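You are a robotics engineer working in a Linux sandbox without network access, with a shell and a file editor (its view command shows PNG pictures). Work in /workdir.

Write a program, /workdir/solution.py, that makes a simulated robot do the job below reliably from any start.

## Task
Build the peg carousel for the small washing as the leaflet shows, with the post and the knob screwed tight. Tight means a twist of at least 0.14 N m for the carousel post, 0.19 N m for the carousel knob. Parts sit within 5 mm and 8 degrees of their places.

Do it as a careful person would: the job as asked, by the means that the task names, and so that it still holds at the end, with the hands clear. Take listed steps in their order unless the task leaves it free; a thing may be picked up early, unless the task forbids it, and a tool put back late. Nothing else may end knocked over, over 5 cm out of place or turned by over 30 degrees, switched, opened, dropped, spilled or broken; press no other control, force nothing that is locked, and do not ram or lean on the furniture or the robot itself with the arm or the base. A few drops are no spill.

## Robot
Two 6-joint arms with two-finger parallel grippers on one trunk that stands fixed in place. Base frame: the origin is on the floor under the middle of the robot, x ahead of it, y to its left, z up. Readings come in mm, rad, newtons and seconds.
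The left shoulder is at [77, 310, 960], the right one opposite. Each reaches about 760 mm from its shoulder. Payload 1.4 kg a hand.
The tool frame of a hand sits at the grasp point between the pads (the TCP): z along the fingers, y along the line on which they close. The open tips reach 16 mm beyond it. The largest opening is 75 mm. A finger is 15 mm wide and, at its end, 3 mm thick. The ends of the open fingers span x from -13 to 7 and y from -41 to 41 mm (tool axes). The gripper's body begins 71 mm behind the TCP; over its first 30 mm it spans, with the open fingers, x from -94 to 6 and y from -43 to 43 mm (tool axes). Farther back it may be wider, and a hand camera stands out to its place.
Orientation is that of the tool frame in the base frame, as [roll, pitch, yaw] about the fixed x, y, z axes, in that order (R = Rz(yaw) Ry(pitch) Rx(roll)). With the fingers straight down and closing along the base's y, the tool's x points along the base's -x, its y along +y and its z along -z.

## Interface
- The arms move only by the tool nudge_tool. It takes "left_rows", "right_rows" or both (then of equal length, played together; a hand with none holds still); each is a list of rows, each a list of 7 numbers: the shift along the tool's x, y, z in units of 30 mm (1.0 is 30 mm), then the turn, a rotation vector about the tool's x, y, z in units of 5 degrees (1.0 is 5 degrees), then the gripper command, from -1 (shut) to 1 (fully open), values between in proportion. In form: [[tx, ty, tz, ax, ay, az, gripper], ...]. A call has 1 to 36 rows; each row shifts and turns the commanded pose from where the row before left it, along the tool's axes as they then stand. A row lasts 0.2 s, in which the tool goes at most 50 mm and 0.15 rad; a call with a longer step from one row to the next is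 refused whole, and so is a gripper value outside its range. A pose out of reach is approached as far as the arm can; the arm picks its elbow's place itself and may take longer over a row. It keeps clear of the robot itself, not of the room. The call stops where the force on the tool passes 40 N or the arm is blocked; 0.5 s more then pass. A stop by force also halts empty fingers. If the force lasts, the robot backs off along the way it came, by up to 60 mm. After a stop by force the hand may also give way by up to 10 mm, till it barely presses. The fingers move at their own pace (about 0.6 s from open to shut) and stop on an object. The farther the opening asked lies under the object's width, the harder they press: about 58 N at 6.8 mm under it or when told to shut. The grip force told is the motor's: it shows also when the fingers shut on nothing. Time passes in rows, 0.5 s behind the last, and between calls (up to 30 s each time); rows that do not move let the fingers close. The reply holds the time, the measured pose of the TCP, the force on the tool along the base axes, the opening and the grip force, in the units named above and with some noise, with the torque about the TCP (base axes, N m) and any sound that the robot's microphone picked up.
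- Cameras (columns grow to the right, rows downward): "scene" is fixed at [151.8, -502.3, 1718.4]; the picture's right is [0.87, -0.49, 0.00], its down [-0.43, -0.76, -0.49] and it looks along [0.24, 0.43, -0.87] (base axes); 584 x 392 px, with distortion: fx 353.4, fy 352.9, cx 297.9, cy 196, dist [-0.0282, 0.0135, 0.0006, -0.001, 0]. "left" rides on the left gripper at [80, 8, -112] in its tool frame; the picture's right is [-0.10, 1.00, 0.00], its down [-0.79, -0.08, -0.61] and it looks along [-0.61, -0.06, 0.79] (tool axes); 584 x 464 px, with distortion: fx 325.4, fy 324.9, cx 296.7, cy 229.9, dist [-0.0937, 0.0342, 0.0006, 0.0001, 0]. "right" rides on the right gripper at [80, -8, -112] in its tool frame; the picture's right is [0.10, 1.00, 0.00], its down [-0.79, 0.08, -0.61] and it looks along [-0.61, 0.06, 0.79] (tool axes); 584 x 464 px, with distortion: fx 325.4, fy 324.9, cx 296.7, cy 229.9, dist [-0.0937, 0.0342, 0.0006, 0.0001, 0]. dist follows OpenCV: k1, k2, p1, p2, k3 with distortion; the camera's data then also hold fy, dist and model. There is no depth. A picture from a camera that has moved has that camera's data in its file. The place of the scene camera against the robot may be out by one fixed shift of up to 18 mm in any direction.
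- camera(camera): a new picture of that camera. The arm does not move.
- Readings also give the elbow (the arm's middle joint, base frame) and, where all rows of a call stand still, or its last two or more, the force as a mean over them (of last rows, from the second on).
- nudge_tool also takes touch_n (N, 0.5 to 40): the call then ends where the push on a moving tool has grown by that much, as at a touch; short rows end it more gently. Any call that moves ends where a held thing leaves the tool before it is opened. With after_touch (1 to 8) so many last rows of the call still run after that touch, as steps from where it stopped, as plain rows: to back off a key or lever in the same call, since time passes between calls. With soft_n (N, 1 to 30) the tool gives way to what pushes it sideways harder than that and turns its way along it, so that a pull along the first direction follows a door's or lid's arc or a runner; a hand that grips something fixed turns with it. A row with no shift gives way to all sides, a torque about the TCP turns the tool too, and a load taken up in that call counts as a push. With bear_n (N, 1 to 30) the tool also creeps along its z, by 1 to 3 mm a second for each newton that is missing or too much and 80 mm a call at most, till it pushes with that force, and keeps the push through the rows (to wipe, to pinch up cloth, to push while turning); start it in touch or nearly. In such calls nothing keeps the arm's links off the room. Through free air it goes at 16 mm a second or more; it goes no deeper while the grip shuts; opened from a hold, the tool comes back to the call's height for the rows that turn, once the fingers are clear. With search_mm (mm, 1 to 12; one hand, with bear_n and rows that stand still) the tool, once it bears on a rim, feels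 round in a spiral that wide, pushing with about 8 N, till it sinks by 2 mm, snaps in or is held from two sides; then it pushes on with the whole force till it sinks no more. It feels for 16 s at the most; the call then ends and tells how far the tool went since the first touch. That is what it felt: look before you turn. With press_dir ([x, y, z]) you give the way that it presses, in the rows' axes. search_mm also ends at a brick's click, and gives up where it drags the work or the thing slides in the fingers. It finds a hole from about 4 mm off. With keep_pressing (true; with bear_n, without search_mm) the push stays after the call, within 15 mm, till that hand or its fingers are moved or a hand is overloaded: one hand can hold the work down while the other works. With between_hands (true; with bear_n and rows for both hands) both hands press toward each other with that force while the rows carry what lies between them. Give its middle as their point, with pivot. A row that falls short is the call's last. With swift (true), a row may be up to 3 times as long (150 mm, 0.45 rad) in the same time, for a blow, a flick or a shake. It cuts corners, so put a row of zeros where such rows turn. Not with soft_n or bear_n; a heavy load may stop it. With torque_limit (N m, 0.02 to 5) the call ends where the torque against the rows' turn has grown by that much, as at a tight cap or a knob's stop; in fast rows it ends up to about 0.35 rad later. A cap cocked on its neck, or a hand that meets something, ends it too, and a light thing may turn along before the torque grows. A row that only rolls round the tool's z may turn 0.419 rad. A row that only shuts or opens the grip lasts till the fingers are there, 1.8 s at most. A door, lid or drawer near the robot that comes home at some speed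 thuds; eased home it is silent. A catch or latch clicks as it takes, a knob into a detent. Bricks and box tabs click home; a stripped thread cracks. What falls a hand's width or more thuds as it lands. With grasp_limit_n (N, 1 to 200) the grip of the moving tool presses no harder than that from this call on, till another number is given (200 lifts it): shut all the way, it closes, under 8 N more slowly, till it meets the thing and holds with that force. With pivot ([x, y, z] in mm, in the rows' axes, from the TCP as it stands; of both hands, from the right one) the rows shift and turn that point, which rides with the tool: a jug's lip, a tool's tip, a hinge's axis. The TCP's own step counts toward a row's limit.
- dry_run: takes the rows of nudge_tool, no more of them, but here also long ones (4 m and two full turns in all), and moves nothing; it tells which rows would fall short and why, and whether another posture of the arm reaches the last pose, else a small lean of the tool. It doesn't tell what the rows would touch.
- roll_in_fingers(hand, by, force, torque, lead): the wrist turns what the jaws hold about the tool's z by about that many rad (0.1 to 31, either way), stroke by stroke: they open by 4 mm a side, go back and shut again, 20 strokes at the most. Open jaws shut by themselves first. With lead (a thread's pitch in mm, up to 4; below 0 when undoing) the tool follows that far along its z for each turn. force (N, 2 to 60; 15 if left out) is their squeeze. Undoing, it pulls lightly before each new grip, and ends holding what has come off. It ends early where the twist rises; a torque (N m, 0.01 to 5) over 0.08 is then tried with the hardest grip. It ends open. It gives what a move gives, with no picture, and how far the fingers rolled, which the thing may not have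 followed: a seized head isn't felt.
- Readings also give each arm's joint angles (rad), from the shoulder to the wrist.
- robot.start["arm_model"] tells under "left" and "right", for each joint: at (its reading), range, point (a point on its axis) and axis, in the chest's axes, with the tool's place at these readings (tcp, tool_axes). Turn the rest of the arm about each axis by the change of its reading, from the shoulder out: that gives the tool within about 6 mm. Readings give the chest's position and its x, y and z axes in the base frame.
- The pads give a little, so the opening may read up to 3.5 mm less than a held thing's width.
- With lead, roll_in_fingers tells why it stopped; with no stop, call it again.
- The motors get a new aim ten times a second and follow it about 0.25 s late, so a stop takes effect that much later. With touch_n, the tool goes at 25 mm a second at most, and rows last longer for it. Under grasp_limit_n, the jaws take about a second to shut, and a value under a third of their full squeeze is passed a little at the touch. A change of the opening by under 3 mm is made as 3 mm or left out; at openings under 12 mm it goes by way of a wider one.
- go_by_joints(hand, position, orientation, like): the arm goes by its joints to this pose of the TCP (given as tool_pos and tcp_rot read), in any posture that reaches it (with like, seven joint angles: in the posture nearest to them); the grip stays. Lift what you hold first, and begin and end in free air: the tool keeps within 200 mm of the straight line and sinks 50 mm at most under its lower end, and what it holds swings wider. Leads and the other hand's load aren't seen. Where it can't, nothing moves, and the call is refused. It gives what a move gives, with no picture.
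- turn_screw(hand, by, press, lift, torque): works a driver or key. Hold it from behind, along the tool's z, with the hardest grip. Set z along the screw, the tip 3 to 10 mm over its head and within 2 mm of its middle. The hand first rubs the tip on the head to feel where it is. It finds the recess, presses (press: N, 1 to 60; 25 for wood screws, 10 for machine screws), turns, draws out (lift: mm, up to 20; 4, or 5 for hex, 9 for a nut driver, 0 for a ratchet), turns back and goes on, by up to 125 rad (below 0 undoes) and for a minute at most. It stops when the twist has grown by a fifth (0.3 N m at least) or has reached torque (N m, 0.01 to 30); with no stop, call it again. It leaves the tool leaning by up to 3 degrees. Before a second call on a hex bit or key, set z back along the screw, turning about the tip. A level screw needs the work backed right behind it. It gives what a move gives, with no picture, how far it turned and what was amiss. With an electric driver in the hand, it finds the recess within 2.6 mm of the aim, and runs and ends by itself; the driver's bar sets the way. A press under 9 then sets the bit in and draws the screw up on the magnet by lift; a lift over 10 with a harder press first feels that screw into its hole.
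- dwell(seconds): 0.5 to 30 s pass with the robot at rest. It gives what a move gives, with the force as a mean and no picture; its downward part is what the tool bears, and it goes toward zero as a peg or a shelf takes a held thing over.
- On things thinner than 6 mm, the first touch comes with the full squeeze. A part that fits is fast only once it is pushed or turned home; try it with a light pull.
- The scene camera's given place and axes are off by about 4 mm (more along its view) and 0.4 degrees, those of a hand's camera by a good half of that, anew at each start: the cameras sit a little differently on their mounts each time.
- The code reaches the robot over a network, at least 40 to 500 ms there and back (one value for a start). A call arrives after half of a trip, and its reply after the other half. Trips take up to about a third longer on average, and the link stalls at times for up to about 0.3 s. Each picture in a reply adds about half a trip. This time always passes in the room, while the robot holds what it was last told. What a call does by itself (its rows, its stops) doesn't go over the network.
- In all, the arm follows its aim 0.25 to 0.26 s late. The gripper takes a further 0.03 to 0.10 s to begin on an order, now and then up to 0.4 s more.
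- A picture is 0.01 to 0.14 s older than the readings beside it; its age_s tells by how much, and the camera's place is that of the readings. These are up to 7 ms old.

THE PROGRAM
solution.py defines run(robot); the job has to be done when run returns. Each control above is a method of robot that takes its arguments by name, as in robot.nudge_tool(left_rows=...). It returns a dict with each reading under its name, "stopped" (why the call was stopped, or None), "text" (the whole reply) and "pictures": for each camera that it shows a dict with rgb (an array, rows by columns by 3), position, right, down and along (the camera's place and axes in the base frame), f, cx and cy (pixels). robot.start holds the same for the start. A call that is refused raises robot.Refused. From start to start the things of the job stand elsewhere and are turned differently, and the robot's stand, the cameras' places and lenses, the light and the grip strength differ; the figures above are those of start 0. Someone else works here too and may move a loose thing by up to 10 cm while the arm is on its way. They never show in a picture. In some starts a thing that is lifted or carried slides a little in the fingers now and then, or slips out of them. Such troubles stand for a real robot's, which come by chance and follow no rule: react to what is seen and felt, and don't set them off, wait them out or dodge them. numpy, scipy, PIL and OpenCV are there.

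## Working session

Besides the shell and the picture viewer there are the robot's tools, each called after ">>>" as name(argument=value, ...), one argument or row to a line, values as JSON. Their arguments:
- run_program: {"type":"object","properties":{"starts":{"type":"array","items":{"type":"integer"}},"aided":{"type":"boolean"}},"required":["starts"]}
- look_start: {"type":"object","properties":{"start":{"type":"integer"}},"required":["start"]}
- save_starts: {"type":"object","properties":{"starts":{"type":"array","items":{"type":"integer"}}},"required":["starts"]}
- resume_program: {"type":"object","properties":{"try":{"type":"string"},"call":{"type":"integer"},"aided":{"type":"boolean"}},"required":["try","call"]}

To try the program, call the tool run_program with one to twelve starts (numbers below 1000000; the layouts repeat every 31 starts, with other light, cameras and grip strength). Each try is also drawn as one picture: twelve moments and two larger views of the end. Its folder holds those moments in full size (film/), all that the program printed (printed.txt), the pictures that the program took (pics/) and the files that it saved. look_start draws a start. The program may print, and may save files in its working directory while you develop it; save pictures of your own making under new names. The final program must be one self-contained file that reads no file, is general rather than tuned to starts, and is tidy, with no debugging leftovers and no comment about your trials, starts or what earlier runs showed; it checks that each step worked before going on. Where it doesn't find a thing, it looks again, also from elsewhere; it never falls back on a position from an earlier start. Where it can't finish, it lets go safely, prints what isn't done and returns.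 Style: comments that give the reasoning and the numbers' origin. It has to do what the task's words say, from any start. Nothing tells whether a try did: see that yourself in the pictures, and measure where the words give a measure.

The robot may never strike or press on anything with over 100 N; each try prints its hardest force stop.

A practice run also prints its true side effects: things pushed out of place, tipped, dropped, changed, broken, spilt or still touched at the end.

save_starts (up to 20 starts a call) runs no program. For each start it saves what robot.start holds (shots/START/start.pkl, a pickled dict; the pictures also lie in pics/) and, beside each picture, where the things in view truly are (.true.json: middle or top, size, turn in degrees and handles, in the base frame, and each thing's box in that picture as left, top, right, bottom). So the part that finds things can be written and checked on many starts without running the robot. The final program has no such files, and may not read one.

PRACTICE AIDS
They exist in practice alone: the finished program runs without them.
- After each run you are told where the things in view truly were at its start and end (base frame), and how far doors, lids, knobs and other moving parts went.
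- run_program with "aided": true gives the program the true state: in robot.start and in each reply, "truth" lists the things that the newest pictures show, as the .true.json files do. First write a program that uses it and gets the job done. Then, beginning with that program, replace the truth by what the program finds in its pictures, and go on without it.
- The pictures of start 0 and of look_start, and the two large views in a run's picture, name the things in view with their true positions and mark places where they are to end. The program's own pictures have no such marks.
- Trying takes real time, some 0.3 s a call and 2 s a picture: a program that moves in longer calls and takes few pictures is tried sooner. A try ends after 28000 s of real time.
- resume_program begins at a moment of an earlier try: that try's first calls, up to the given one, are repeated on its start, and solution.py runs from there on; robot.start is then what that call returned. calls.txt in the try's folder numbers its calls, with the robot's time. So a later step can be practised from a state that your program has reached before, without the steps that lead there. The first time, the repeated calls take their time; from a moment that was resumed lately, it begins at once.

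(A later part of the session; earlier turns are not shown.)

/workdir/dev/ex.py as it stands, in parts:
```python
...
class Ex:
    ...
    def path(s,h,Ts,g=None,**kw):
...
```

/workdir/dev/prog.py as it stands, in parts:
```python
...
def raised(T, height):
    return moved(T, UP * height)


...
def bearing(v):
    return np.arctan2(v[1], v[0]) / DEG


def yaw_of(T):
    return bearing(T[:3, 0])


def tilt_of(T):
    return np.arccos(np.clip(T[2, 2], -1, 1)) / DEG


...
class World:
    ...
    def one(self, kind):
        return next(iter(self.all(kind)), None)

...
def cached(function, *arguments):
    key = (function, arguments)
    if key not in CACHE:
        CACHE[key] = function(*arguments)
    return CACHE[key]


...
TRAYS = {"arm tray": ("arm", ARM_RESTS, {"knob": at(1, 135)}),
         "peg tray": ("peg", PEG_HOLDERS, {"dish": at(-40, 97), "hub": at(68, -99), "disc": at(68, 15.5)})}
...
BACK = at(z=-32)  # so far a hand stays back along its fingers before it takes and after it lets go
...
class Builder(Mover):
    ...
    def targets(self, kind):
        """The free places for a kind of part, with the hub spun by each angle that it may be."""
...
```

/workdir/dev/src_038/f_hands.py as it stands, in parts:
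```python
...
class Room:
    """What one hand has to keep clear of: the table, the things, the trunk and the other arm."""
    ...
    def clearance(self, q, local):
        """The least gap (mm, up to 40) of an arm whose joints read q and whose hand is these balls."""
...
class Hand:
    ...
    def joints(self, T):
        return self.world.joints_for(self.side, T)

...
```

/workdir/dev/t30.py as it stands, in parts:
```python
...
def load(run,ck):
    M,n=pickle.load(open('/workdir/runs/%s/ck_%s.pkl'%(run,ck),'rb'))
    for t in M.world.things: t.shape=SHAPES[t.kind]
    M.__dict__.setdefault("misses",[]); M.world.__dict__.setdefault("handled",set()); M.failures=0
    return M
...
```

```bash
cd /workdir/dev; cat t30.py; cat hz.py; ls /workdir/runs/039_start132 /workdir/runs/039_start139 | head -60
```

```text
from hz import *
import hz
hz.TAPE[0]=False; hz.LOG[0]=sys.stdout
def load(run,ck):
    M,n=pickle.load(open('/workdir/runs/%s/ck_%s.pkl'%(run,ck),'rb'))
    for t in M.world.things: t.shape=SHAPES[t.kind]
    M.__dict__.setdefault("misses",[]); M.world.__dict__.setdefault("handled",set()); M.failures=0
    return M
if __name__=='__main__':
  for run,ck,kind,off in (('036_start14','01','post',[-0.12,0.21,-0.52,0.85,0.39,-0.02]),('036_start60','09','disc',[.17,-.08,-.17,.21,.09,.14])):
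    M=load(run,ck); W=M.world
    h,th,g,tg=M.plan(W.all(kind),M.targets(kind))
    T=tg.T@g.T; drop=HEIGHTS[kind][1]
    print(run,h.side,[ (h.joints(P)/DEG).round(0) for P in (T,T@BACK,raised(T,drop))],[round(float(W.joint_room(h.side,h.joints(P))),3) for P in (T,T@BACK,raised(T,drop))],[round(float(W.joint_room(h.side,W.rough_joints(h.side,P))),3) for P in (T,T@BACK,raised(T,drop))])
    th.T=inv(g.T)@from_step(np.array(off)*[1,1,1,DEG,DEG,DEG]); th.holder=h.side
    local=cached(hand_balls,round(g.width+16)); R=Room(h,(),())
    for t in M.targets(kind):
        T=t.T@inv(th.T); poses=[raised(T,3),raised(T,3)@BACK,raised(T,drop)]
        rm=[round(float(W.joint_room(h.side,W.rough_joints(h.side,P))),3) for P in poses]
        if min(rm)>0: print(round(yaw_of(t.T)),rm,[round(R.clearance(h.joints(P),local),1) for P in poses])
"""dev harness: call counting, checkpoints, logs"""
import os, traceback
from dl import *
class Counted:
    def __init__(s,robot,n=0): s.rb=robot; s.start=robot.start; s.Refused=robot.Refused; s.n=n; s.truth=robot.start.get('truth'); s.pics=0; s.t=robot.start.get('time_s',0)
    def __getattr__(s,name):
        f=getattr(s.rb,name)
        def g(**k):
            s.n+=1
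            try: r=f(**k)
            except s.Refused as e: tape(name,k,str(e)); raise
            tape(name,k,r)
            if r.get('truth'): s.truth=r['truth']
            if name=='camera': s.pics+=1
            s.t=r.get('time_s',s.t)
            extra=[l for l in r.get('text','').split('\n') if l and not l.startswith(('left_','right_','time_s','chest','truth','left joints','right joints'))]
            if name!='camera' and (extra or r.get('stopped')): log('TEXT',extra,'| stopped' if r.get('stopped') else '')
            return r
        return g
TAPE=[None]
def tape(name,k,r):
    if TAPE[0] is False: return
    if TAPE[0] is None:
        TAPE[0]=open('tape.pkl','wb'); pickle.dump(RB[0].start,TAPE[0]); open('prog_used.py','w').write(open(prog.__file__).read())
    if isinstance(r,dict):
        r=dict(r); r['pictures']={c:dict(p,rgb=cv2.imencode('.png',p['rgb'])[1]) for c,p in (r.get('pictures') or {}).items()} if name=='camera' else {}
    pickle.dump((name,k,r),TAPE[0]); TAPE[0].flush()
LOG=[None]; RB=[None]; LOOKS=[]
def log(*a):
    if LOG[0] is None: LOG[0]=open('log.txt','w')
    print('[%d %.0fs]'%(RB[0].n,RB[0].t) if RB[0] else '',*a,file=LOG[0],flush=True)
def say(*a): log(*a); print(*a)
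_fit=World.fit; _see=World.see; FITS=[]
def fit(s,picture,side,thing,others,*a,**k):
    f=_fit(s,picture,side,thing,others,*a,**k)
    if f.count>=12: FITS.append('%s%s %.2f%s/%.1f'%((thing.kind[:5] if thing else 'fing'),'*' if thing and thing.holder else '',f.quality,'' if f.colour>.6 else '(c%.1f)'%f.colour,np.linalg.norm(f.step[:3])))
    return f
def see(s,picture,side,openings,*a,**k):
    FITS.clear(); r=_see(s,picture,side,openings,*a,**k)
    if RB[0]:
        log('look',len(LOOKS),side,' '.join(FITS)); back=inv(s.tool(side)@s.mount(side))
        LOOKS.append(dict(pic=RB[0].pics,side=side,open=dict(openings),tools={h:back@s.tool(h) for h in BASES},things=[(t.kind,back@s.place(t)) for t in s.things],lens=(picture.focal,picture.centre,picture.dist)))
        TAPE[0] is False or (cv2.imwrite('look%03d.png'%(len(LOOKS)-1),picture.rgb[...,::-1]),pickle.dump(LOOKS[-1],open('looks.pkl','ab')))
    return r
World.fit=fit; World.see=see
def checkpoint(obj,name):
    rig=getattr(obj,'rig',obj); rb=rig.robot; rig.robot=None
    pickle.dump((obj,rb.n),open('ck_%s.pkl'%name,'wb')); rig.robot=rb; log('CHECKPOINT',name,rb.n)
def begin(robot,ck=None):
    if ck:
        obj,n=pickle.load(open(ck,'rb')); RB[0]=Counted(robot,n); rig=getattr(obj,'rig',obj); rig.robot=RB[0]
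        for t in rig.world.things: t.shape=SHAPES[t.kind]
        for h in rig.hands.values(): h.__dict__.setdefault('sure',False)
        return obj
    RB[0]=Counted(robot); return RB[0]
def compare(world,kinds=None):
    out=[]
    for k,T,t in truth_poses(RB[0].truth or []):
        if kinds and k not in kinds or not world.all(k): continue
        c=lambda th:apply(world.place(th),(th.shape.low+th.shape.high)/2)
        th=min(world.all(k),key=lambda th:np.linalg.norm(c(th)-t['centre']))
        out.append('%s %s tilt %s yaw %s d%s'%(k,np.array(t['centre']),t['tilt'],t['yaw'],(c(th)-t['centre']).round(1)))
    return '; '.join(out)
_arr=Hand.arrive
def arrive(s,T,*a,**k):
    q=s.joints(T); r=_arr(s,T,*a,**k)
    log('arrive',s.side,(q/DEG).round(0),s.way,((q-s.world.joints[s.side])/DEG).round(2),'miss',(s.tool()[:3,3]-T[:3,3]).round(1)); return r
Hand.arrive=arrive
def st(h): return '%s p%s op %.1f F%s M%s'%(h.side,h.tool()[:3,3].round(1),h.reading('opening'),h.reading('contact_force'),h.reading('ft_torque'))
def deg(s): return (s*[1,1,1,1/DEG,1/DEG,1/DEG]).round(2)

TROUBLES=[]
def _note(*a):
    if a[0]=='TROUBLE': TROUBLES.append(a)
    log(*[np.round(x,2) if isinstance(x,(np.ndarray,float)) else x for x in a])
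prog.note=_note
def listing(W):
    TP=truth_poses(RB[0].truth or []); out=[]
    for th in W.things:
        c=apply(W.place(th),(th.shape.low+th.shape.high)/2); m=[(np.linalg.norm(c-t['centre']),t) for k,T,t in TP if k==th.kind]
        n=th.kind+('?' if th.doubted else '')+('' if tilt_of(th.T)<3 else '(%.0f)'%tilt_of(th.T))
        if m: d,tt=min(m,key=lambda x:x[0]); out.append('%s:%.0f%s'%(n,d,'' if abs(tt['tilt']-tilt_of(th.T))<5 else '!T'))
        else: out.append(n)
    return ' '.join(out)
def full(robot,stop=None,ck=None,most=5,tmax=2300):
    M=begin(robot,ck) if ck else Builder(begin(robot)); W=M.world; t0=time.time()
    sv=Builder.survey; ns=Builder.next_step
    def survey(s):
        if ck: return
        sv(s); log('SURVEY',listing(W))
        if stop=='survey': raise Trouble('stop')
    last=[None]
    def next_step(s):
        if len(TROUBLES)>most or RB[0].t>tmax: raise Trouble('cap')
        r=ns(s); key=(r and r[0],sum(t.fitted for t in W.things))
        if key!=last[0] and not any(h.held for h in s.hands.values()):
            last[0]=key; checkpoint(s,'%02d%s'%(key[1],'t' if r and 'tight' in r[0] else '' if 'foot' in s.done else 'f'))
            if stop and r and stop in r[0]: raise Trouble('stop')
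        return r
    Builder.survey=survey; Builder.next_step=next_step
    try: M.build()
    except Exception:
        log(traceback.format_exc()); say('EXC',traceback.format_exc().split('\n')[-2][-150:])
    Builder.next_step=ns
    log(listing(W)); checkpoint(M,'end')
    try: M.finish()
    except Exception: log(traceback.format_exc()); say('EXC finish')
    say('%.0fs real, %.0fs robot, fitted %d'%(time.time()-t0,RB[0].t,sum(t.fitted for t in W.things)))

def layout_of(robot):
    import glob
    here=[t['centre'] for t in robot.start['truth'] if t['name']=='drip dish']
    best=[]
    for s in range(31):
        for f in glob.glob('/workdir/shots/%d/pics/*.true.json'%s):
            j=json.load(open(f)); j=j if isinstance(j,list) else j.get('things',j)
            best+=[(np.linalg.norm(np.subtract(t['centre'],h)),s) for t in j if t['name']=='drip dish' for h in here]
    return min(best)[1] if best and min(best)[0]<1.5 else None
def dropping(robot,table):
    """test of the recovery: lets the nth part of a kind fall after that share of its way"""
    lay=layout_of(robot); todo=list(table.get(lay,())); print('layout',lay,todo); carry=Insertion.carry_in
    def carry_in(s):
        key=(s.thing.kind,len(s.world.all(s.thing.kind,fitted=True))+1)
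        for d in [d for d in todo if d[:2]==key][:1]:
            todo.remove(d); h=s.hand; a,b=h.tool(),s.over(s.drop)
            for extra in (0,30,60):
                try:
                    P=between(a,b,5,1); T=raised(P[int(d[2]*(len(P)-1))],extra)
                    if d[2]: s.mover.go(h,T)
                    break
                except NoWay: pass
            log('FORCED DROP',d,h.tool()[:3,3].round()); h.set_opening(40); h.set_opening(0)
        return carry(s)
    Insertion.carry_in=carry_in
/workdir/runs/039_start132:
calls.txt
ck_00.pkl
ck_00f.pkl
ck_01.pkl
ck_02.pkl
ck_02t.pkl
ck_03.pkl
ck_04.pkl
ck_05.pkl
ck_06.pkl
ck_07.pkl
ck_08.pkl
ck_09.pkl
ck_10.pkl
ck_end.pkl
film
film.png
log.txt
look000.png
look001.png
look002.png
look003.png
look004.png
look005.png
look006.png
look007.png
look008.png
look009.png
look010.png
look011.png
look012.png
look013.png
look014.png
look015.png
look016.png
look017.png
look018.png
look019.png
look020.png
look021.png
look022.png
look023.png
look024.png
look025.png
look026.png
look027.png
look028.png
look029.png
look030.png
look031.png
look032.png
look033.png
look034.png
look035.png
look036.png
look037.png
look038.png
look039.png
look040.png
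```

```bash
cd /workdir/dev; export OMP_NUM_THREADS=1; cat > t40.py <<'E'
from t30 import *
M=load('039_start132','10'); W=M.world
for t in W.things: print(t.kind,t.fitted,t.T[:3,3].round(),round(yaw_of(t.T)),round(tilt_of(t.T)))
k=W.one('knob')
tg=M.targets('knob')
for hand in M.hands.values():
    for thing,ways,costs in M.costs(hand,[k],[t.T for t in tg]):
        best=costs.min(0); idx=[i for i in np.argsort(best) if best[i]<np.inf]
        print(hand.side,len(idx),len(ways))
        R=Room(hand,[k],(),0)
        out=[]
        for i in idx[:400]:
            g=ways[i]; T=k.T@g.first; local=cached(hand_balls,round(g.opening))
            out.append((round(min(R.clearance(hand.joints(P),local) for P in (T,T@BACK,raised(T,25))),1),g.cost,round(bearing(T[:3,2]))))
        print(sorted(out)[::-1][:10])
E
python3 t40.py; sed -n 1,140p src/f_hands.py
```

```text
peg False [477.  19. 761.] 177 0
peg False [410. 112. 761.] -91 0
peg False [472. 111. 761.] -90 0
peg False [410.  49. 761.] -90 0
peg False [348. 112. 761.] -91 0
peg False [348.  50. 761.] -91 0
peg tray False [471.  16. 761.] -91 0
foot False [418. 349. 755.] 0 0
leaflet False [670. 306. 755.] 0 0
knob False [620. 600. 761.] 0 0
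arm tray False [487. 600. 770.] -90 1
dish True [417. 348. 775.] 15 0
post True [418. 349. 779.] 0 0
hub True [419. 348. 930.] -31 1
arm True [423. 434. 932.] 88 4
arm True [346. 393. 932.] 149 3
arm True [495. 390. 931.] 29 4
arm True [493. 305. 930.] -30 4
arm True [418. 263. 931.] -91 3
arm True [344. 307. 932.] -151 3
disc True [420. 347. 968.] 44 0
left 123 960
[(np.float64(0.0), 75, 45), (np.float64(0.0), 75, 8), (np.float64(0.0), 75, 0), (np.float64(0.0), 75, -7), (np.float64(0.0), 70, 53), (np.float64(0.0), 70, 45), (np.float64(0.0), 70, 38), (np.float64(0.0), 70, 30), (np.float64(0.0), 70, 23), (np.float64(0.0), 70, 15)]
right 0 960
[]


# ------------------------------------------------------------------------------------- hands

def read_pose(reply, side):
    return pose(Rotation.from_euler("xyz", reply[side + "_tcp_rot"]).as_matrix(), reply[side + "_tool_pos"])


def eased(n):
    """n fractions of a way that begins and ends slowly."""
    t = np.arange(1, n + 1) / n
    return t - 0.7 * np.sin(2 * np.pi * t) / (2 * np.pi)


class Room:
    """What one hand has to keep clear of: the table, the things, the trunk and the other arm."""
    # The trunk: a beam up to this x and z, and the shoulders and the scene camera's mast as balls on it.
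    BEAM = np.array([150, 895])
    TRUNK = np.array([(60, y, z, 45) for y in (-300, 300) for z in (920, 960, 1000)] + [(0, 0, z, 65) for z in range(930, 1600, 70)])

    def __init__(self, hand, ignore=(), others=None, spin=0):
        """others are the joint angles at which the other arm is to be reckoned with; its present ones by default."""
        self.world, self.side = hand.world, hand.side
        others = [self.world.joints[hand.other.side]] if others is None else others
        # The robot's own guard stops a hand some 40 mm short of the other one.
        self.other = np.concatenate([self.TRUNK + [0, 0, 0, 10]] + [hand.other.balls(q) + [0, 0, 0, 45] for q in others])
        things = [t for t in self.world.things if t not in ignore and t.holder != self.side]
        self.bodies = [(t.shape, inv(self.world.spun(t, spin))) for t in things]

    def clearance(self, q, local):
        """The least gap (mm, up to 40) of an arm whose joints read q and whose hand is these balls."""
        T, points, axes = self.world.true_chain(self.side, q)
        links = link_balls(points, axes)
        centres, radii = np.r_[apply(T, local[:, :3]), links[:, :3]], np.r_[local[:, 3], links[:, 3]]
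        gap = min(40.0, (centres[:, 2] - radii).min() - self.world.charted,
                  (np.linalg.norm(np.maximum(centres[:, ::2] - self.BEAM, 0), axis=1) - radii).min(),
                  (cdist(centres, self.other[:, :3]) - radii[:, None] - self.other[:, 3]).min())
        for shape, back in self.bodies:
            p = apply(back, centres)
            near = np.linalg.norm(np.maximum(np.maximum(shape.low - p, p - shape.high), 0), axis=1) - radii < gap
            if near.any():
                gap = min(gap, (shape.distance(p[near]) - radii[near]).min())
        return gap


class Hand:
    """One arm. Its poses are true ones; the filter's errors turn them into what has to be commanded."""
    LAG = np.array([0.1, 0.22, 0.17, 0.6, 0.5, 0.55]) * DEG  # friction leaves a moving joint so far behind
    LEVERS = np.array([450, 450, 400, 250, 170, 100])  # mm that the hand goes for a rad of each joint

    def __init__(self, rig, side):
        self.rig, self.world, self.side = rig, rig.world, side
        self.command, self.sure = read_pose(rig.reply, side), False  # the robot's commanded pose
        self.asked = 75.0  # the opening that the fingers are told
        self.width, self.home = 0.0, None  # the width that they gripped last, and that thing's place from the peg tray
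        self.idle_twists = [0.05]  # what it reads about the upright (N m) after turning a free screw
        self.way = np.zeros(6)  # the way (-1 to 1) that each joint is told to lead
        self.bias, self.arrivals, self.run_up = np.zeros(6), 0, None  # what the arrivals at this place have taught

    @property
    def other(self):
        return self.rig.hands["left" if self.side == "right" else "right"]

    @property
    def held(self):
        return next((t for t in self.world.things if t.holder == self.side), None)

    def holds(self):
        """Whether the fingers still stand on a thing of the width that they took; the pads give by up to 3.5 mm."""
        return self.reading("opening") > max(self.width - 5, 0.6)

    def reading(self, name):
        return self.rig.reply[f"{self.side}_{name}"]

    def tool(self):
        return self.world.tool(self.side)

    def joints(self, T):
        return self.world.joints_for(self.side, T)

    def reaches(self, T, spare=0.02):
        return self.world.joint_room(self.side, self.joints(T)) > spare

    def outline(self, opening=None):
        """The hand's balls and those of its load, in the tool frame."""
        balls, load = cached(hand_balls, round(self.reading("opening") if opening is None else opening)), self.held
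        return np.r_[balls, np.c_[apply(load.T, load.shape.skin), np.zeros(len(load.shape.skin))]] if load else balls

    def balls(self, q):
        """Fewer and larger balls, for the whole arm with its load when the joints read q."""
        T, points, axes = self.world.true_chain(self.side, q)
        local = self.outline()
        local = np.r_[local[local[:, 3] > 10][::2], local[local[:, 3] <= 10][::9] + [0, 0, 0, 6], [(-10, 0, -10, 20)]]
        return np.r_[np.c_[apply(T, local[:, :3]), local[:, 3]], link_balls(points, axes)]

    # Commands

    def send(self, path, **options):
        """Plays these joint angles, one for each row, and tells why the robot stopped, if it did."""
        poses, last = [], self.command
        for q in path:
            poses += between(last, chain(self.side, q)[0], 46, 8)
            last = poses[-1]
        for first in range(0, len(poses), 36):
            rows = []
            for T in poses[first:first + 36]:
                step = to_step(inv(self.command) @ T)
                rows.append([float(v) for v in (*step[:3] / 30, *step[3:] / DEG / 5, self.asked / 37.5 - 1)])
                self.command = T
            reply = self.rig.call("nudge_tool", **{self.side + "_rows": rows}, **options)
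            if reply["stopped"]:  # the robot then takes the measured pose for its command
                self.command, self.sure = read_pose(reply, self.side), False
                return reply["stopped"]
            if any(name.startswith(self.side + " hand out of reach") for name in reply):
                self.command = chain(self.side, self.world.joints[self.side] + self.bias + self.way * self.LAG)[0]
                self.sure = False
                raise Trouble("the arm fell short of a pose")
        return None

    def step_to(self, q):
        """A short way by the joints. It ends twice as exactly as rows do, and sets the command that rows start from."""
        T = chain(self.side, q)[0]
        try:
            reply = self.rig.call("go_by_joints", hand=self.side, position=T[:3, 3].tolist(), like=self.reading("joint angles"),
                                  orientation=Rotation.from_matrix(T[:3, :3]).as_euler("xyz").tolist())
        except self.rig.robot.Refused:
            return self.send([q])
        self.command, self.sure = read_pose(reply, self.side) if reply["stopped"] else T, not reply["stopped"]
        return reply["stopped"]

    def settle(self):
        """The robot's command isn't told, so after a stop it is set anew."""
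        if not self.sure:
            self.step_to(self.commanded())

    def commanded(self):
        return joints_for(self.side, self.command)

    def set_opening(self, opening, **options):
        self.asked = float(np.clip(opening, 0, 75))
```

View /workdir/runs/039_start132/film.png

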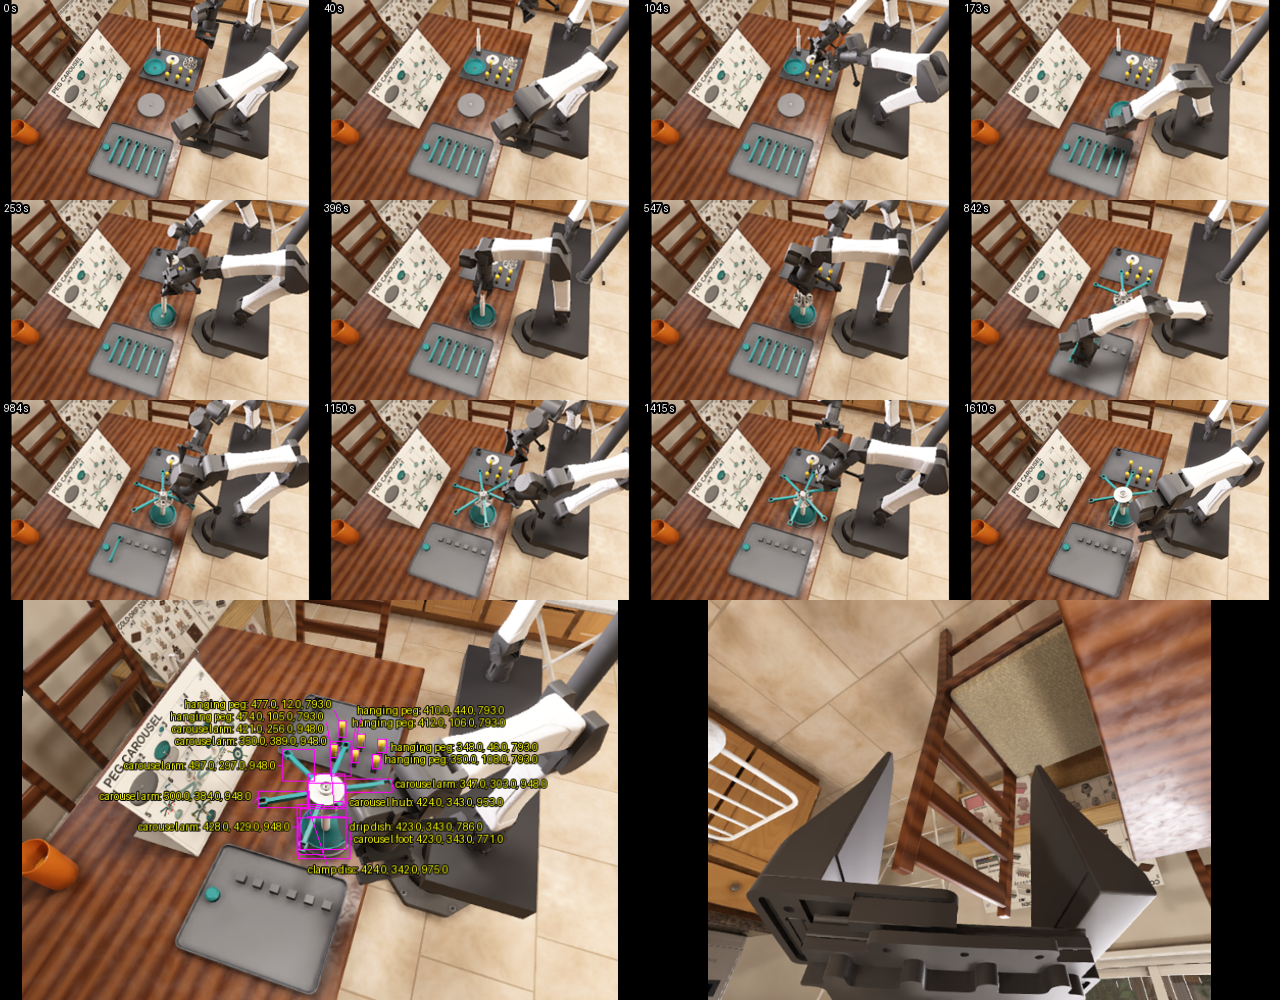

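```bash
cd /workdir/dev; cat src/d_world.py
```

```text
# -------------------------------------------------------------------------------- the filter

UNMISTAKABLE = ("foot", "dish", "hub", "disc")  # large, and there is only one of each
# How far (mm, degrees) each fitted part strays from its seat: a quarter of the most that the play of its fit allows.
LOOSENESS = {"dish": (0.4, 0.1), "post": (0.2, 0.08), "hub": (0.25, 0.5), "arm": (0.3, 1.4), "disc": (0.3, 0.5),
             "knob": (0.3, 0.2), "peg": (0.35, 1.2)}
TENON = at(TENON_X, 0, 11)  # about this point an arm rocks in its socket
PEG_TURNS = np.arange(-90, 90, 15)
# A way in which things may have moved as one: by a motion with some noise, both in a frame.
Freedom = collections.namedtuple("Freedom", "things noise frame motion", defaults=[np.eye(4)] * 2)


class Thing:
    """A part or a tray. T is its pose in the base frame, or in the tool frame of the hand that holds it."""

    def __init__(self, kind, T, index):
        self.kind, self.shape, self.T, self.index = kind, SHAPES[kind], T, index
        self.holder = None
        self.fitted = False  # it is on the carousel,
        self.parent, self.seat = None, None  # at this seat in that part's frame
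        self.doubted = False  # it is no longer where T says; it stays an obstacle there till it is found again
        self.sight = None  # what the newest picture showed of it: True, False (it isn't there) or None
        self.unseen = False  # it should be where T says, but no picture has shown it there
        self.turn_known = kind != "peg"  # from afar a peg looks round

    def lies(self):
        return tilt_of(self.T) > 45


class World:
    """An error-state Kalman filter over the poses of all things and the errors of both arms.

    An arm's errors are: an offset of each joint, a shift of its base, the sag of each joint under the
    arm's weight, the seat of its camera, some play in each joint that fades as the arm moves on, and
    the noise of the newest reading.
    """
    OFFSET, SHIFT, SAG, SEAT, PLAY, NOISE = (slice(*s) for s in itertools.pairwise((0, 6, 9, 15, 21, 27, 33)))
    PLAY_SIGMA = np.array([0.1, 0.1, 0.12, 0.15, 0.2, 0.25]) * DEG
    NOISE_SIGMA = np.r_[[0.17] * 3, [0.04 * DEG] * 3]
    # The task gives 2 to 6 degrees at the hand (mostly from the wrist), and 2 mm and 0.25 degrees for a camera.
    PRIOR = np.r_[np.array([0.7, 1, 1.3, 3, 2.5, 2.5]) * DEG, [9] * 3, 1e-5, 0.003, 0.003, 0.01, 0.01, 0.01,
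                  [2.2] * 3, [0.25 * DEG] * 3, PLAY_SIGMA, NOISE_SIGMA]

    def __init__(self, joints):
        self.joints, self.anchors = dict(joints), dict(joints)  # the newest readings, and those that the play holds for
        self.index = {side: np.arange(33) + 33 * k for k, side in enumerate(BASES)}
        self.errors = {side: np.zeros(33) for side in BASES}
        self.cov = np.diag(np.tile(self.PRIOR, 2) ** 2)
        self.things, self.handled = [], set()  # and the kinds that a hand has held
        self.charted = TABLE_Z + 225  # below this height there may be things not yet found; the post is the tallest

    # The arms

    def fading(self, side, q):
        return np.exp(-np.abs(q - self.anchors[side]).sum() / 0.8)

    def bent(self, side, q, torques):
        e = self.errors[side]
        return e[self.OFFSET] + e[self.SAG] * torques + e[self.PLAY] * self.fading(side, q)

    def true_chain(self, side, q):
        """chain() as the arm truly stands when its joints read q."""
        T, points, axes = chain(side, q + self.bent(side, q, weight_torques(*chain(side, q))))
        shift = self.errors[side][self.SHIFT]
        return moved(T, shift), points + shift, axes

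    def tool(self, side):
        return self.true_chain(side, self.joints[side])[0] @ from_step(self.errors[side][self.NOISE])

    def joints_for(self, side, T):
        """What the joints have to read for the tool to be truly at T."""
        true = joints_for(side, moved(T, -self.errors[side][self.SHIFT]))
        torques = weight_torques(*chain(side, true))
        return true - self.bent(side, true - self.bent(side, true, torques), torques)

    def rough_joints(self, side, T):
        e = self.errors[side]
        return joints_for(side, at(*-e[self.SHIFT]) @ T) - e[self.OFFSET]

    def joint_room(self, side, q):
        """The commands end at the joints' read range, and the stops are where the joints truly are."""
        return np.minimum(joint_room(q), joint_room(q + self.errors[side][self.OFFSET] * [0, 0, 0, 1, 1, 1]))

    def forget(self, side, part, keep, sigma):
        index = self.index[side][part]
        self.errors[side][part] *= keep
        self.cov[index] *= keep
        self.cov[:, index] *= keep
        self.cov[index, index] += (1 - keep ** 2) * sigma ** 2

    def follow(self, side, q):
        """Takes a new reading of the joints."""
        self.forget(side, self.NOISE, 0, self.NOISE_SIGMA)
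        self.joints[side] = q

    def anchor(self, side):
        """Lets the play fade by the net way since it was last needed, so that a run-up there and back loses none."""
        if self.anchors[side] is not self.joints[side]:
            self.forget(side, self.PLAY, self.fading(side, self.joints[side]), self.PLAY_SIGMA)
            self.anchors[side] = self.joints[side]

    def tool_rates(self, side):
        """The step of the tool, in its own axes, for a change of the state."""
        self.anchor(side)
        q = self.joints[side]
        T, points, axes = self.true_chain(side, q)
        back = T[:3, :3].T
        J = np.r_[back @ np.cross(axes, T[:3, 3] - points).T, back @ axes.T]
        rates = np.zeros((6, len(self.cov)))
        rates[:, self.index[side]] = np.c_[J, np.r_[back, np.zeros((3, 3))], J * weight_torques(*chain(side, q)),
                                           np.zeros((6, 6)), J, np.eye(6)]
        return rates

    def mount(self, side):
        return MOUNTS[side] @ from_step(self.errors[side][self.SEAT])

    # The things

    def all(self, kind, **state):
        return [t for t in self.things if t.kind == kind and all(getattr(t, k) == v for k, v in state.items())]

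    def one(self, kind):
        return next(iter(self.all(kind)), None)

    def place(self, thing):
        return self.tool(thing.holder) @ thing.T if thing.holder else thing.T

    def unit(self, index):
        return np.eye(len(self.cov))[index]

    def place_rates(self, thing):
        rates = self.unit(thing.index)
        return rates + adjoint(inv(thing.T)) @ self.tool_rates(thing.holder) if thing.holder else rates

    def redefine(self, thing, T, rates, noise, holder=None):
        """Gives a thing a new pose whose error is rates times the state's error, plus noise."""
        row = rates @ self.cov
        own = row @ rates.T + noise
        self.cov[thing.index], self.cov[:, thing.index] = row, row.T
        self.cov[np.ix_(thing.index, thing.index)] = own
        thing.T, thing.holder = T, holder

    def add(self, kind, T, noise):
        thing = Thing(kind, T, np.arange(6) + len(self.cov))
        self.cov = np.pad(self.cov, (0, 6))
        self.things.append(thing)
        self.reset(thing, T, noise)
        return thing

    def remove(self, thing):
        self.cov = np.delete(np.delete(self.cov, thing.index, 0), thing.index, 1)
        self.things.remove(thing)
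        for other in self.things:
            other.index = other.index - 6 * (other.index[0] > thing.index[0])

    def floor(self, point, kind=None):
        """The height on which a part at that point would rest. Till the trays are found, all but the foot is on one."""
        trays = self.all("arm tray") + self.all("peg tray")
        over = any((np.abs(apply(inv(tray.T), point)[:2]) < (130, 165)).all() for tray in trays)
        return TRAY_Z if over or len(trays) < 2 and kind != "foot" else TABLE_Z

    def reset(self, thing, T, noise):
        self.redefine(thing, T, np.zeros((6, len(self.cov))), noise)

    def seat(self, thing, parent, T, noise):
        """The thing now lies at T in its parent's frame."""
        self.redefine(thing, parent.T @ T, adjoint(inv(T)) @ self.unit(parent.index), noise)

    def take(self, thing, side, noise):
        T = inv(self.tool(side)) @ self.place(thing)
        self.handled.add(thing.kind)
        self.redefine(thing, T, self.place_rates(thing) - adjoint(inv(T)) @ self.tool_rates(side), noise, side)

    def leave(self, thing, noise):
        self.redefine(thing, self.place(thing), self.place_rates(thing), noise)

    def loosen(self, things, noise, frame=None, motion=np.eye(4)):
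        """The things have moved as one body, by a motion with that noise, both in the given frame."""
        frame = things[0].T if frame is None else frame
        rates = np.zeros((len(self.cov), 6))
        for thing in things:
            T = frame @ motion @ inv(frame) @ thing.T
            thing.T = pose(rot(rotvec(T[:3, :3])), T[:3, 3])  # the detour keeps rounding errors from growing
            rates[thing.index] = adjoint(inv(thing.T) @ frame)
        self.cov += rates @ noise @ rates.T

    def update(self, model, info, pull, rounds=1):
        """Takes in a measurement by its normal equations; model tells what it should read and its rates.

        A first view may tilt the camera by 5 degrees, too much for one linear step, so there may be more rounds.
        """
        change = np.zeros(len(self.cov))
        for left in range(rounds, 0, -1):
            reading, rates = model()
            across = self.cov @ rates.T
            gain = across @ np.linalg.inv(np.eye(len(info)) + info @ rates @ across)
            step = gain @ (pull - info @ (reading - rates @ change)) - change
            if left == 1:
                self.cov -= gain @ info @ across.T
            for side in BASES:
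                self.errors[side] += step[self.index[side]]
            axes = np.eye(len(self.cov))  # a thing's error is kept in its own axes, and these turn with it
            for thing in self.things:
                motion = from_step(step[thing.index])
                thing.T = thing.T @ motion
                axes[np.ix_(thing.index, thing.index)] = np.kron(np.eye(2), motion[:3, :3].T)
            change, self.cov = axes @ (change + step), axes @ (self.cov + self.cov.T) @ axes.T / 2

    # Pictures

    def in_camera(self, side, thing):
        """A thing's pose in a hand camera's frame and its rates; the tool frame itself for no thing."""
        mount = self.mount(side)
        if thing is None:
            T, rates = inv(mount), np.zeros((6, len(self.cov)))
        elif thing.holder == side:
            T, rates = inv(mount) @ thing.T, self.unit(thing.index)
        else:
            T = inv(self.tool(side) @ mount) @ self.place(thing)
            rates = self.place_rates(thing) - adjoint(inv(mount @ T)) @ self.tool_rates(side)
        return T, rates - adjoint(inv(T)) @ self.unit(self.index[side][self.SEAT])

    def bodies(self, side, openings, but=()):
        """All that may hide something from a hand's camera, with the poses in that camera's frame."""
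        back = inv(self.tool(side) @ self.mount(side))
        return ([(cached(hand_outline, round(openings[s])), back @ self.tool(s)) for s in BASES]
                + [(t.shape, back @ self.place(t)) for t in self.things if t not in but and t.kind != "leaflet"])

    def fit(self, picture, side, thing, others, shape=None):
        T, rates = self.in_camera(side, thing)
        fit = Fit(picture, shape or thing.shape, T, rates @ self.cov @ rates.T, others)
        fit.side, fit.thing = side, thing
        return fit

    def see(self, picture, side, openings, focus=(), most=8):
        """Fits the things in focus, those held and so many of the largest that a hand camera's picture shows."""
        for thing in self.things:
            thing.sight = None
            if thing.holder:
                self.loosen([thing], spread(0.08, 0.08), np.eye(4))
        if openings[side] > 40:
            fit = self.fit(picture, side, None, [], shape=finger_edges(openings[side]))
            if fit.quality > 0.55:
                self.accept(fit)
        sizes = {}
        for thing in self.things:
            T = self.in_camera(side, thing)[0]
            points = seen_edges(picture, thing.shape, T, self.bodies(side, openings, [thing]))[0]
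            if len(points) >= 12 and np.linalg.norm(T[:3, 3]) < (600 if thing.kind in UNMISTAKABLE else 470):
                sizes[thing] = np.sum(thing.shape.spacing / apply(T, points)[:, 2]) * (thing.kind != "leaflet")
        order = sorted(filter(sizes.get, sizes), key=sizes.get, reverse=True)
        order = order[:most] + [t for t in order[most:] if t in focus or t.holder]
        # Each fit narrows the search for the next, so those that might take a neighbour for themselves come last.
        for thing in sorted(order, key=lambda t: t.kind not in UNMISTAKABLE):
            others = self.bodies(side, openings, [thing])
            if thing.kind == "post" and thing.holder == side:
                self.follow_slide(picture, thing, others)
            fit = self.fit(picture, side, thing, others)
            if fit.count >= 12 and not fit.good() and (thing in focus or thing.holder):
                fit = self.fit_wider(picture, side, thing, others) or fit
            if fit.count >= 12:
                thing.sight = fit.good(0.7 if thing.doubted else 0)
                if thing.sight:
                    self.accept(fit)
                    thing.unseen = False
                loose = not thing.holder and not thing.fitted and not (thing.kind == "foot" and self.carousel()[1:])
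                if thing.shape.colour and loose and fit.share() > 0.5:
                    thing.doubted = not thing.sight and (thing.doubted or fit.quality < 0.33 or fit.colour < 0.12)
        picture.pose = self.tool(side) @ self.mount(side)

    def follow_slide(self, picture, post, others):
        """The post's long edges match however far it has slid in the fingers; its shoulder adds 0.2 where it truly is."""
        T, rates = self.in_camera(post.holder, post)
        slides, cov = [at(z=-z) for z in range(0, 41, 5)], rates @ self.cov @ rates.T + spread([0, 0, 1.5], 0)
        merits = [Fit(picture, post.shape, T @ slide, cov, others).quality for slide in slides]
        note("slide", np.array(merits))
        if max(merits) > merits[0] + 0.09:
            self.loosen([post], spread([0.3, 0.3, 4], 0.3), post.T, slides[np.argmax(merits)])

    def carousel(self):
        return self.all("foot") + [t for t in self.things if t.fitted]

    def rotor(self):
        """The parts that turn on the post."""
        return [t for t in self.things if t.fitted and t.kind in ("hub", "arm", "peg")]

    def spun(self, thing, angle):
        """Where a thing would be with the hub turned by that angle."""
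        if angle and thing in self.rotor():
            hub = self.one("hub").T
            return hub @ at(yaw=angle) @ inv(hub) @ thing.T
        return self.place(thing)

    def freedoms(self, thing):
        """The ways in which a thing may have moved unseen, the likeliest first."""
        if thing.holder:  # it slides, or it swings between the pads
            return [Freedom([thing], spread(5, 4))] + [Freedom([thing], spread([3, 0.5, 3], [1, 4, 1]), motion=turn(y=s * angle))
                                                       for angle in range(12, 61, 12) for s in (-1, 1)]
        if thing not in self.carousel():
            return [Freedom([thing], noise, at(*thing.T[:3, 3])) for noise in (spread([7, 7, 0], [0, 0, 7]), spread(4, 2))]
        slid = [Freedom(self.carousel(), spread([mm, mm, 0], 0), self.one("foot").T) for mm in (7, 18)]
        if thing.kind == "post":  # its two long edges would match any others
            return []
        if thing not in self.rotor():
            return slid
        spun = Freedom(self.rotor(), spread(0, [0, 0, 12 if thing.kind == "hub" else 5]), self.one("hub").T)
        if thing.kind == "hub":
            return [spun, *slid]
        if thing.kind == "arm":
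            return [Freedom([thing, *self.all("peg", parent=thing)], spread(0.5, 3), thing.T @ TENON), spun]
        return [Freedom([thing], spread([1, 1, 5], 3), thing.T), spun]

    def fit_wider(self, picture, side, thing, others):
        """Looks for a thing as if it had moved in each of the ways that it can; None if it hasn't."""
        T, rates = self.in_camera(side, thing)
        for freedom in self.freedoms(thing):
            frame = inv(thing.T) @ freedom.frame
            A, change = adjoint(frame @ inv(freedom.motion)), frame @ freedom.motion @ inv(frame)
            fit = Fit(picture, thing.shape, T @ change, rates @ self.cov @ rates.T + A @ freedom.noise @ A.T, others)
            if fit.good(0.62 if np.allclose(change, np.eye(4)) else 0.7):
                self.loosen(*freedom)
                return self.fit(picture, side, thing, others)
        return None

    def turn_merits(self, picture, side, openings, peg, turned=0):
        """How well a picture suits a peg that is turned about its axis by each of PEG_TURNS less that angle."""
        T, others = self.in_camera(side, peg)[0], self.bodies(side, openings, [peg])
        return np.array([Fit(picture, peg.shape, T @ at(yaw=angle - turned), spread([0.7, 0.7, 0.3], [0.3, 0.3, 5]), others).quality
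                         for angle in PEG_TURNS])

    def twist(self, peg, angle):
        """A peg is turned about its axis by that much against what was thought."""
        T = at(yaw=angle)
        self.redefine(peg, peg.T @ T, adjoint(inv(T)) @ self.unit(peg.index), spread(0.3, [0.3, 0.3, 6]), peg.holder)
        peg.turn_known = True

    def sweep(self, picture, side, openings, things, motions):
        """Of these motions (base frame), the one after which most of the things' cores show their colour."""
        frames = inv(self.tool(side) @ self.mount(side)) @ np.array(motions)
        hands, hits, shown = self.bodies(side, openings, self.things), 0, 0
        for thing in things:
            X = np.concatenate([apply(T @ thing.T, thing.shape.core) for T in frames])
            u, tint, seen = picture.pixels(X), np.zeros(len(X)), np.zeros(len(X))
            index = np.flatnonzero(picture.shows(u) & (X[:, 2] > 20))
            index = index[unhidden(X[index], hands)]
            tint[index], seen[index] = picture.colour_map(thing.shape.colour)[tuple(u[index].round().astype(int).T[::-1])], 1
            hits, shown = hits + tint.reshape(len(frames), -1).sum(1), shown + seen.reshape(len(frames), -1).sum(1)
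        lengths = np.array([np.linalg.norm(apply(T, things[0].T[:3, 3]) - things[0].T[:3, 3]) for T in motions])
        return motions[np.argmax(hits / (shown + 8) - lengths / 4000)]  # of equal matches, the nearest

    def relocate(self, picture, side, openings):
        """Searches a picture for a carousel that was pushed by up to 11 cm or spun; tells whether it showed."""
        dish, arms = self.one("dish"), self.all("arm", fitted=True)

        def arms_show():
            sights = [arm.sight for arm in arms]
            return not arms or sights.count(True) > sights.count(False)

        self.see(picture, side, openings, [dish], 20)
        if not dish.sight:
            shifts = [at(x, y) for x in range(-110, 111, 5) for y in range(-110, 111, 5)]
            self.loosen(self.carousel(), 0 * np.eye(6), np.eye(4), self.sweep(picture, side, openings, [dish], shifts))
            self.shaken(8)
            self.see(picture, side, openings, [dish, *self.rotor()[:1]], 0)
        if dish.sight and not arms_show():
            hub = self.one("hub").T
            spins = [hub @ at(yaw=angle) @ inv(hub) for angle in range(-180, 180, 2)]
            coloured = [t for t in self.rotor() if t.kind != "hub"]
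            self.loosen(self.rotor(), 0 * np.eye(6), np.eye(4), self.sweep(picture, side, openings, coloured, spins))
            self.shaken(0, 2)
            self.see(picture, side, openings, [dish, *self.rotor()], 0)
        return dish.sight and arms_show()

    def fasten(self, thing, parent, seat):
        """A thing that was held now sits on the carousel. An arm hangs down as far as its tenon's play allows."""
        thing.T = parent.T @ seat @ (TENON @ turn(y=3.5) @ inv(TENON) if thing.kind == "arm" else np.eye(4))
        thing.parent, thing.seat, thing.fitted, thing.holder = parent, seat, True, None
        self.things.append(self.things.pop(self.things.index(thing)))  # so each part comes after its parent
        self.shaken(0.3, 2)

    def shaken(self, mm, degrees=0):
        """The carousel was touched: it may have slid that far, and its hub may have turned that much.

        Each part is seated anew, where it seemed to be within the play of its fit, so errors can't pile up.
        """
        self.loosen(self.carousel(), spread([mm, mm, 0], 0), self.one("foot").T)
        for thing, T in [(t, inv(t.parent.T) @ t.T) for t in self.carousel()[1:]]:
            pivot, (shift, tilt) = TENON if thing.kind == "arm" else np.eye(4), LOOSENESS[thing.kind]
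            noise = spread(shift, [tilt, tilt, tilt if thing.kind in YAW_SIGMA else 0.01])
            if thing.kind == "hub":
                thing.seat = at(*thing.seat[:3, 3], yaw_of(T))
                noise[5, 5] = (degrees * DEG) ** 2 + min(self.cov[thing.index[5], thing.index[5]], (2 * DEG) ** 2)
            most = 4 * np.sqrt(noise.diagonal())
            T = thing.seat @ pivot @ from_step(np.clip(to_step(inv(thing.seat @ pivot) @ T @ pivot), -most, most)) @ inv(pivot)
            self.seat(thing, thing.parent, T, adjoint(pivot) @ noise @ adjoint(pivot).T)

    def accept(self, fit):
        """Takes in a fit, but with no more weight than the shapes' accuracy of about 0.15 mm deserves.

        Beyond 230 mm the blur counts for more than that, and it makes all things of a picture err alike.
        """
        centre = fit.points.mean(0)
        size = 2 * np.sqrt(((fit.points - centre) ** 2).sum(1).mean())
        ray = centre - inv(fit.guess)[:3, 3]
        error = 0.15 * max(np.linalg.norm(ray) / 230, 1) ** 2 * (3 if fit.thing and not fit.thing.turn_known else 1)
        floor = spread(0.55 * error, error / size / DEG)
        # The post's distance would rest on its width alone, which blur and shade change by some percent.
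        floor[:3, :3] += np.outer(ray, ray) * (0.06 if fit.shape is SHAPES["post"] else error / size) ** 2
        A = adjoint(at(*centre))
        damping = np.linalg.inv(np.eye(6) + fit.info @ A @ floor @ A.T)

        def model():
            T, rates = self.in_camera(fit.side, fit.thing)
            change = inv(fit.guess) @ T
            return to_step(change), np.kron(np.eye(2), change[:3, :3]) @ rates

        self.update(model, damping @ fit.info, damping @ fit.pull, 3 if np.linalg.norm(fit.step[:3]) > 1 else 1)


CACHE = {}


def cached(function, *arguments):
    key = (function, arguments)
    if key not in CACHE:
        CACHE[key] = function(*arguments)
    return CACHE[key]
```

```bash
cd /workdir/dev; export OMP_NUM_THREADS=1; cat > t41.py <<'E'
from t30 import *
import glob
for run in sorted(glob.glob('/workdir/runs/039_*')):
    run=os.path.basename(run); out=[]
    for f in sorted(glob.glob('/workdir/runs/%s/ck_*.pkl'%run)):
        ck=f.split('ck_')[1][:-4]; W=load(run,ck).world
        out.append(ck+':'+'/'.join('%.0f'%(t.T[2,3]) for t in W.things if t.kind in TRAYS))
    print(run,' '.join(o for o in out if o.split(':')[1]!='755/755'))
E
python3 t41.py
```

```text
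039_start124 00:761/761 00f:761/761 01:761/761 02:761/761 02t:761/761 03:761/761 04:761/761 05:761/761 06:761/761 07:761/761 08:761/761 09:761/761 10:761/761 11:761/761 11t:761/761 12:761/761 13:761/761 14:761/761 15:761/761 16:761/761 17:761/761 end:761/761
039_start125 00:761/761 00f:761/761 01:761/761 02:761/761 02t:761/761 03:761/761 04:761/761 05:761/761 06:761/761 07:761/761 08:761/761 09:761/761 10:761/761 11:761/761 11t:761/761 12:761/761 13:761/761 14:761/761 15:761/761 16:761/761 17:761/761 end:761/761
039_start126 00:761/761 00f:761/761 01:761/761 02:761/761 02t:761/761 03:761/761 04:761/761 05:761/761 06:761/761 07:761/761 08:761/761 09:761/761 10:761/761 11:761/761 11t:761/761 12:761/761 13:761/761 14:761/761 15:761/761 16:761/761 17:761/761 end:761/761
039_start127 00:761/761 00f:761/761 01:761/761 02:761/761 02t:761/761 03:761/761 04:761/761 05:761/761 06:761/761 07:761/761 08:761/761 09:761/761 10:761/761 11:761/761 11t:761/761 12:761/761 13:761/761 14:761/761 15:761/761 16:761/761 17:761/761 end:761/761
039_start129 00:761/761 00f:761/761 01:761/761 02:761/761 02t:761/761 03:761/761 04:761/761 05:761/761 06:761/761 07:761/761 08:761/761 09:761/761 10:761/761 11:761/761 11t:761/761 12:761/761 13:761/761 14:761/761 15:761/761 16:761/761 17:761/761 end:761/761
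039_start132 00:761/768 00f:761/768 01:761/768 02:761/768 02t:761/768 03:761/770 04:761/770 05:761/770 06:761/770 07:761/770 08:761/770 09:761/770 10:761/770 end:761/770
039_start138 00:761/761 00f:761/761 01:761/761 02:761/761 02t:761/761 03:761/761 04:761/761 05:761/761 06:761/761 07:761/761 08:761/761 09:761/761 10:761/761 11:761/761 11t:761/761 12:761/761 13:761/761 14:761/761 15:761/761 16:761/761 17:761/761 end:761/761
039_start139 00:761/761 00f:761/761 01:761/761 02:761/761 02t:761/761 03:761/761 04:761/761 05:761/761 06:761/761 07:761/761 08:761/761 09:761/761 10:761/761 11:761/761 11t:761/761 12:761/761 13:761/761 14:761/761 15:761/761 16:761/761 end:761/761
039_start151 00:761/761 00f:761/761 01:761/761 02:761/761 02t:761/761 03:761/761 04:761/761 05:761/761 06:761/761 07:761/761 08:761/761 09:761/761 10:761/761 11:761/761 11t:761/761 12:761/761 13:761/761 14:761/761 15:761/761 16:761/761 17:761/761 end:761/761
039_start152 00:761/761 00f:761/761 01:761/761 02:761/761 02t:761/761 03:761/761 04:761/761 05:761/761 06:761/761 07:761/761 08:761/761 09:761/761 10:761/761 11:761/761 11t:761/761 12:761/761 13:761/761 14:761/761 15:761/761 16:761/761 17:761/761 end:761/761
039_start153 00:761/761 00f:761/761 01:761/761 02:761/761 02t:761/761 03:761/761 04:761/761 05:761/761 06:761/761 07:761/761 08:761/761 09:761/761 10:761/761 11:761/761 11t:761/761 12:761/761 13:761/761 14:761/761 15:761/761 16:761/761 17:761/761 end:761/761
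039_start154 00:761/761 00f:761/761 01:761/761 02:761/761 02t:761/761 03:761/761 04:761/761 05:761/761 06:761/761 07:761/761 08:761/761 09:761/761 10:761/761 11:761/761 11t:761/761 12:761/761 13:761/761 14:761/761 15:761/761 16:761/761 17:761/761 end:761/761
```

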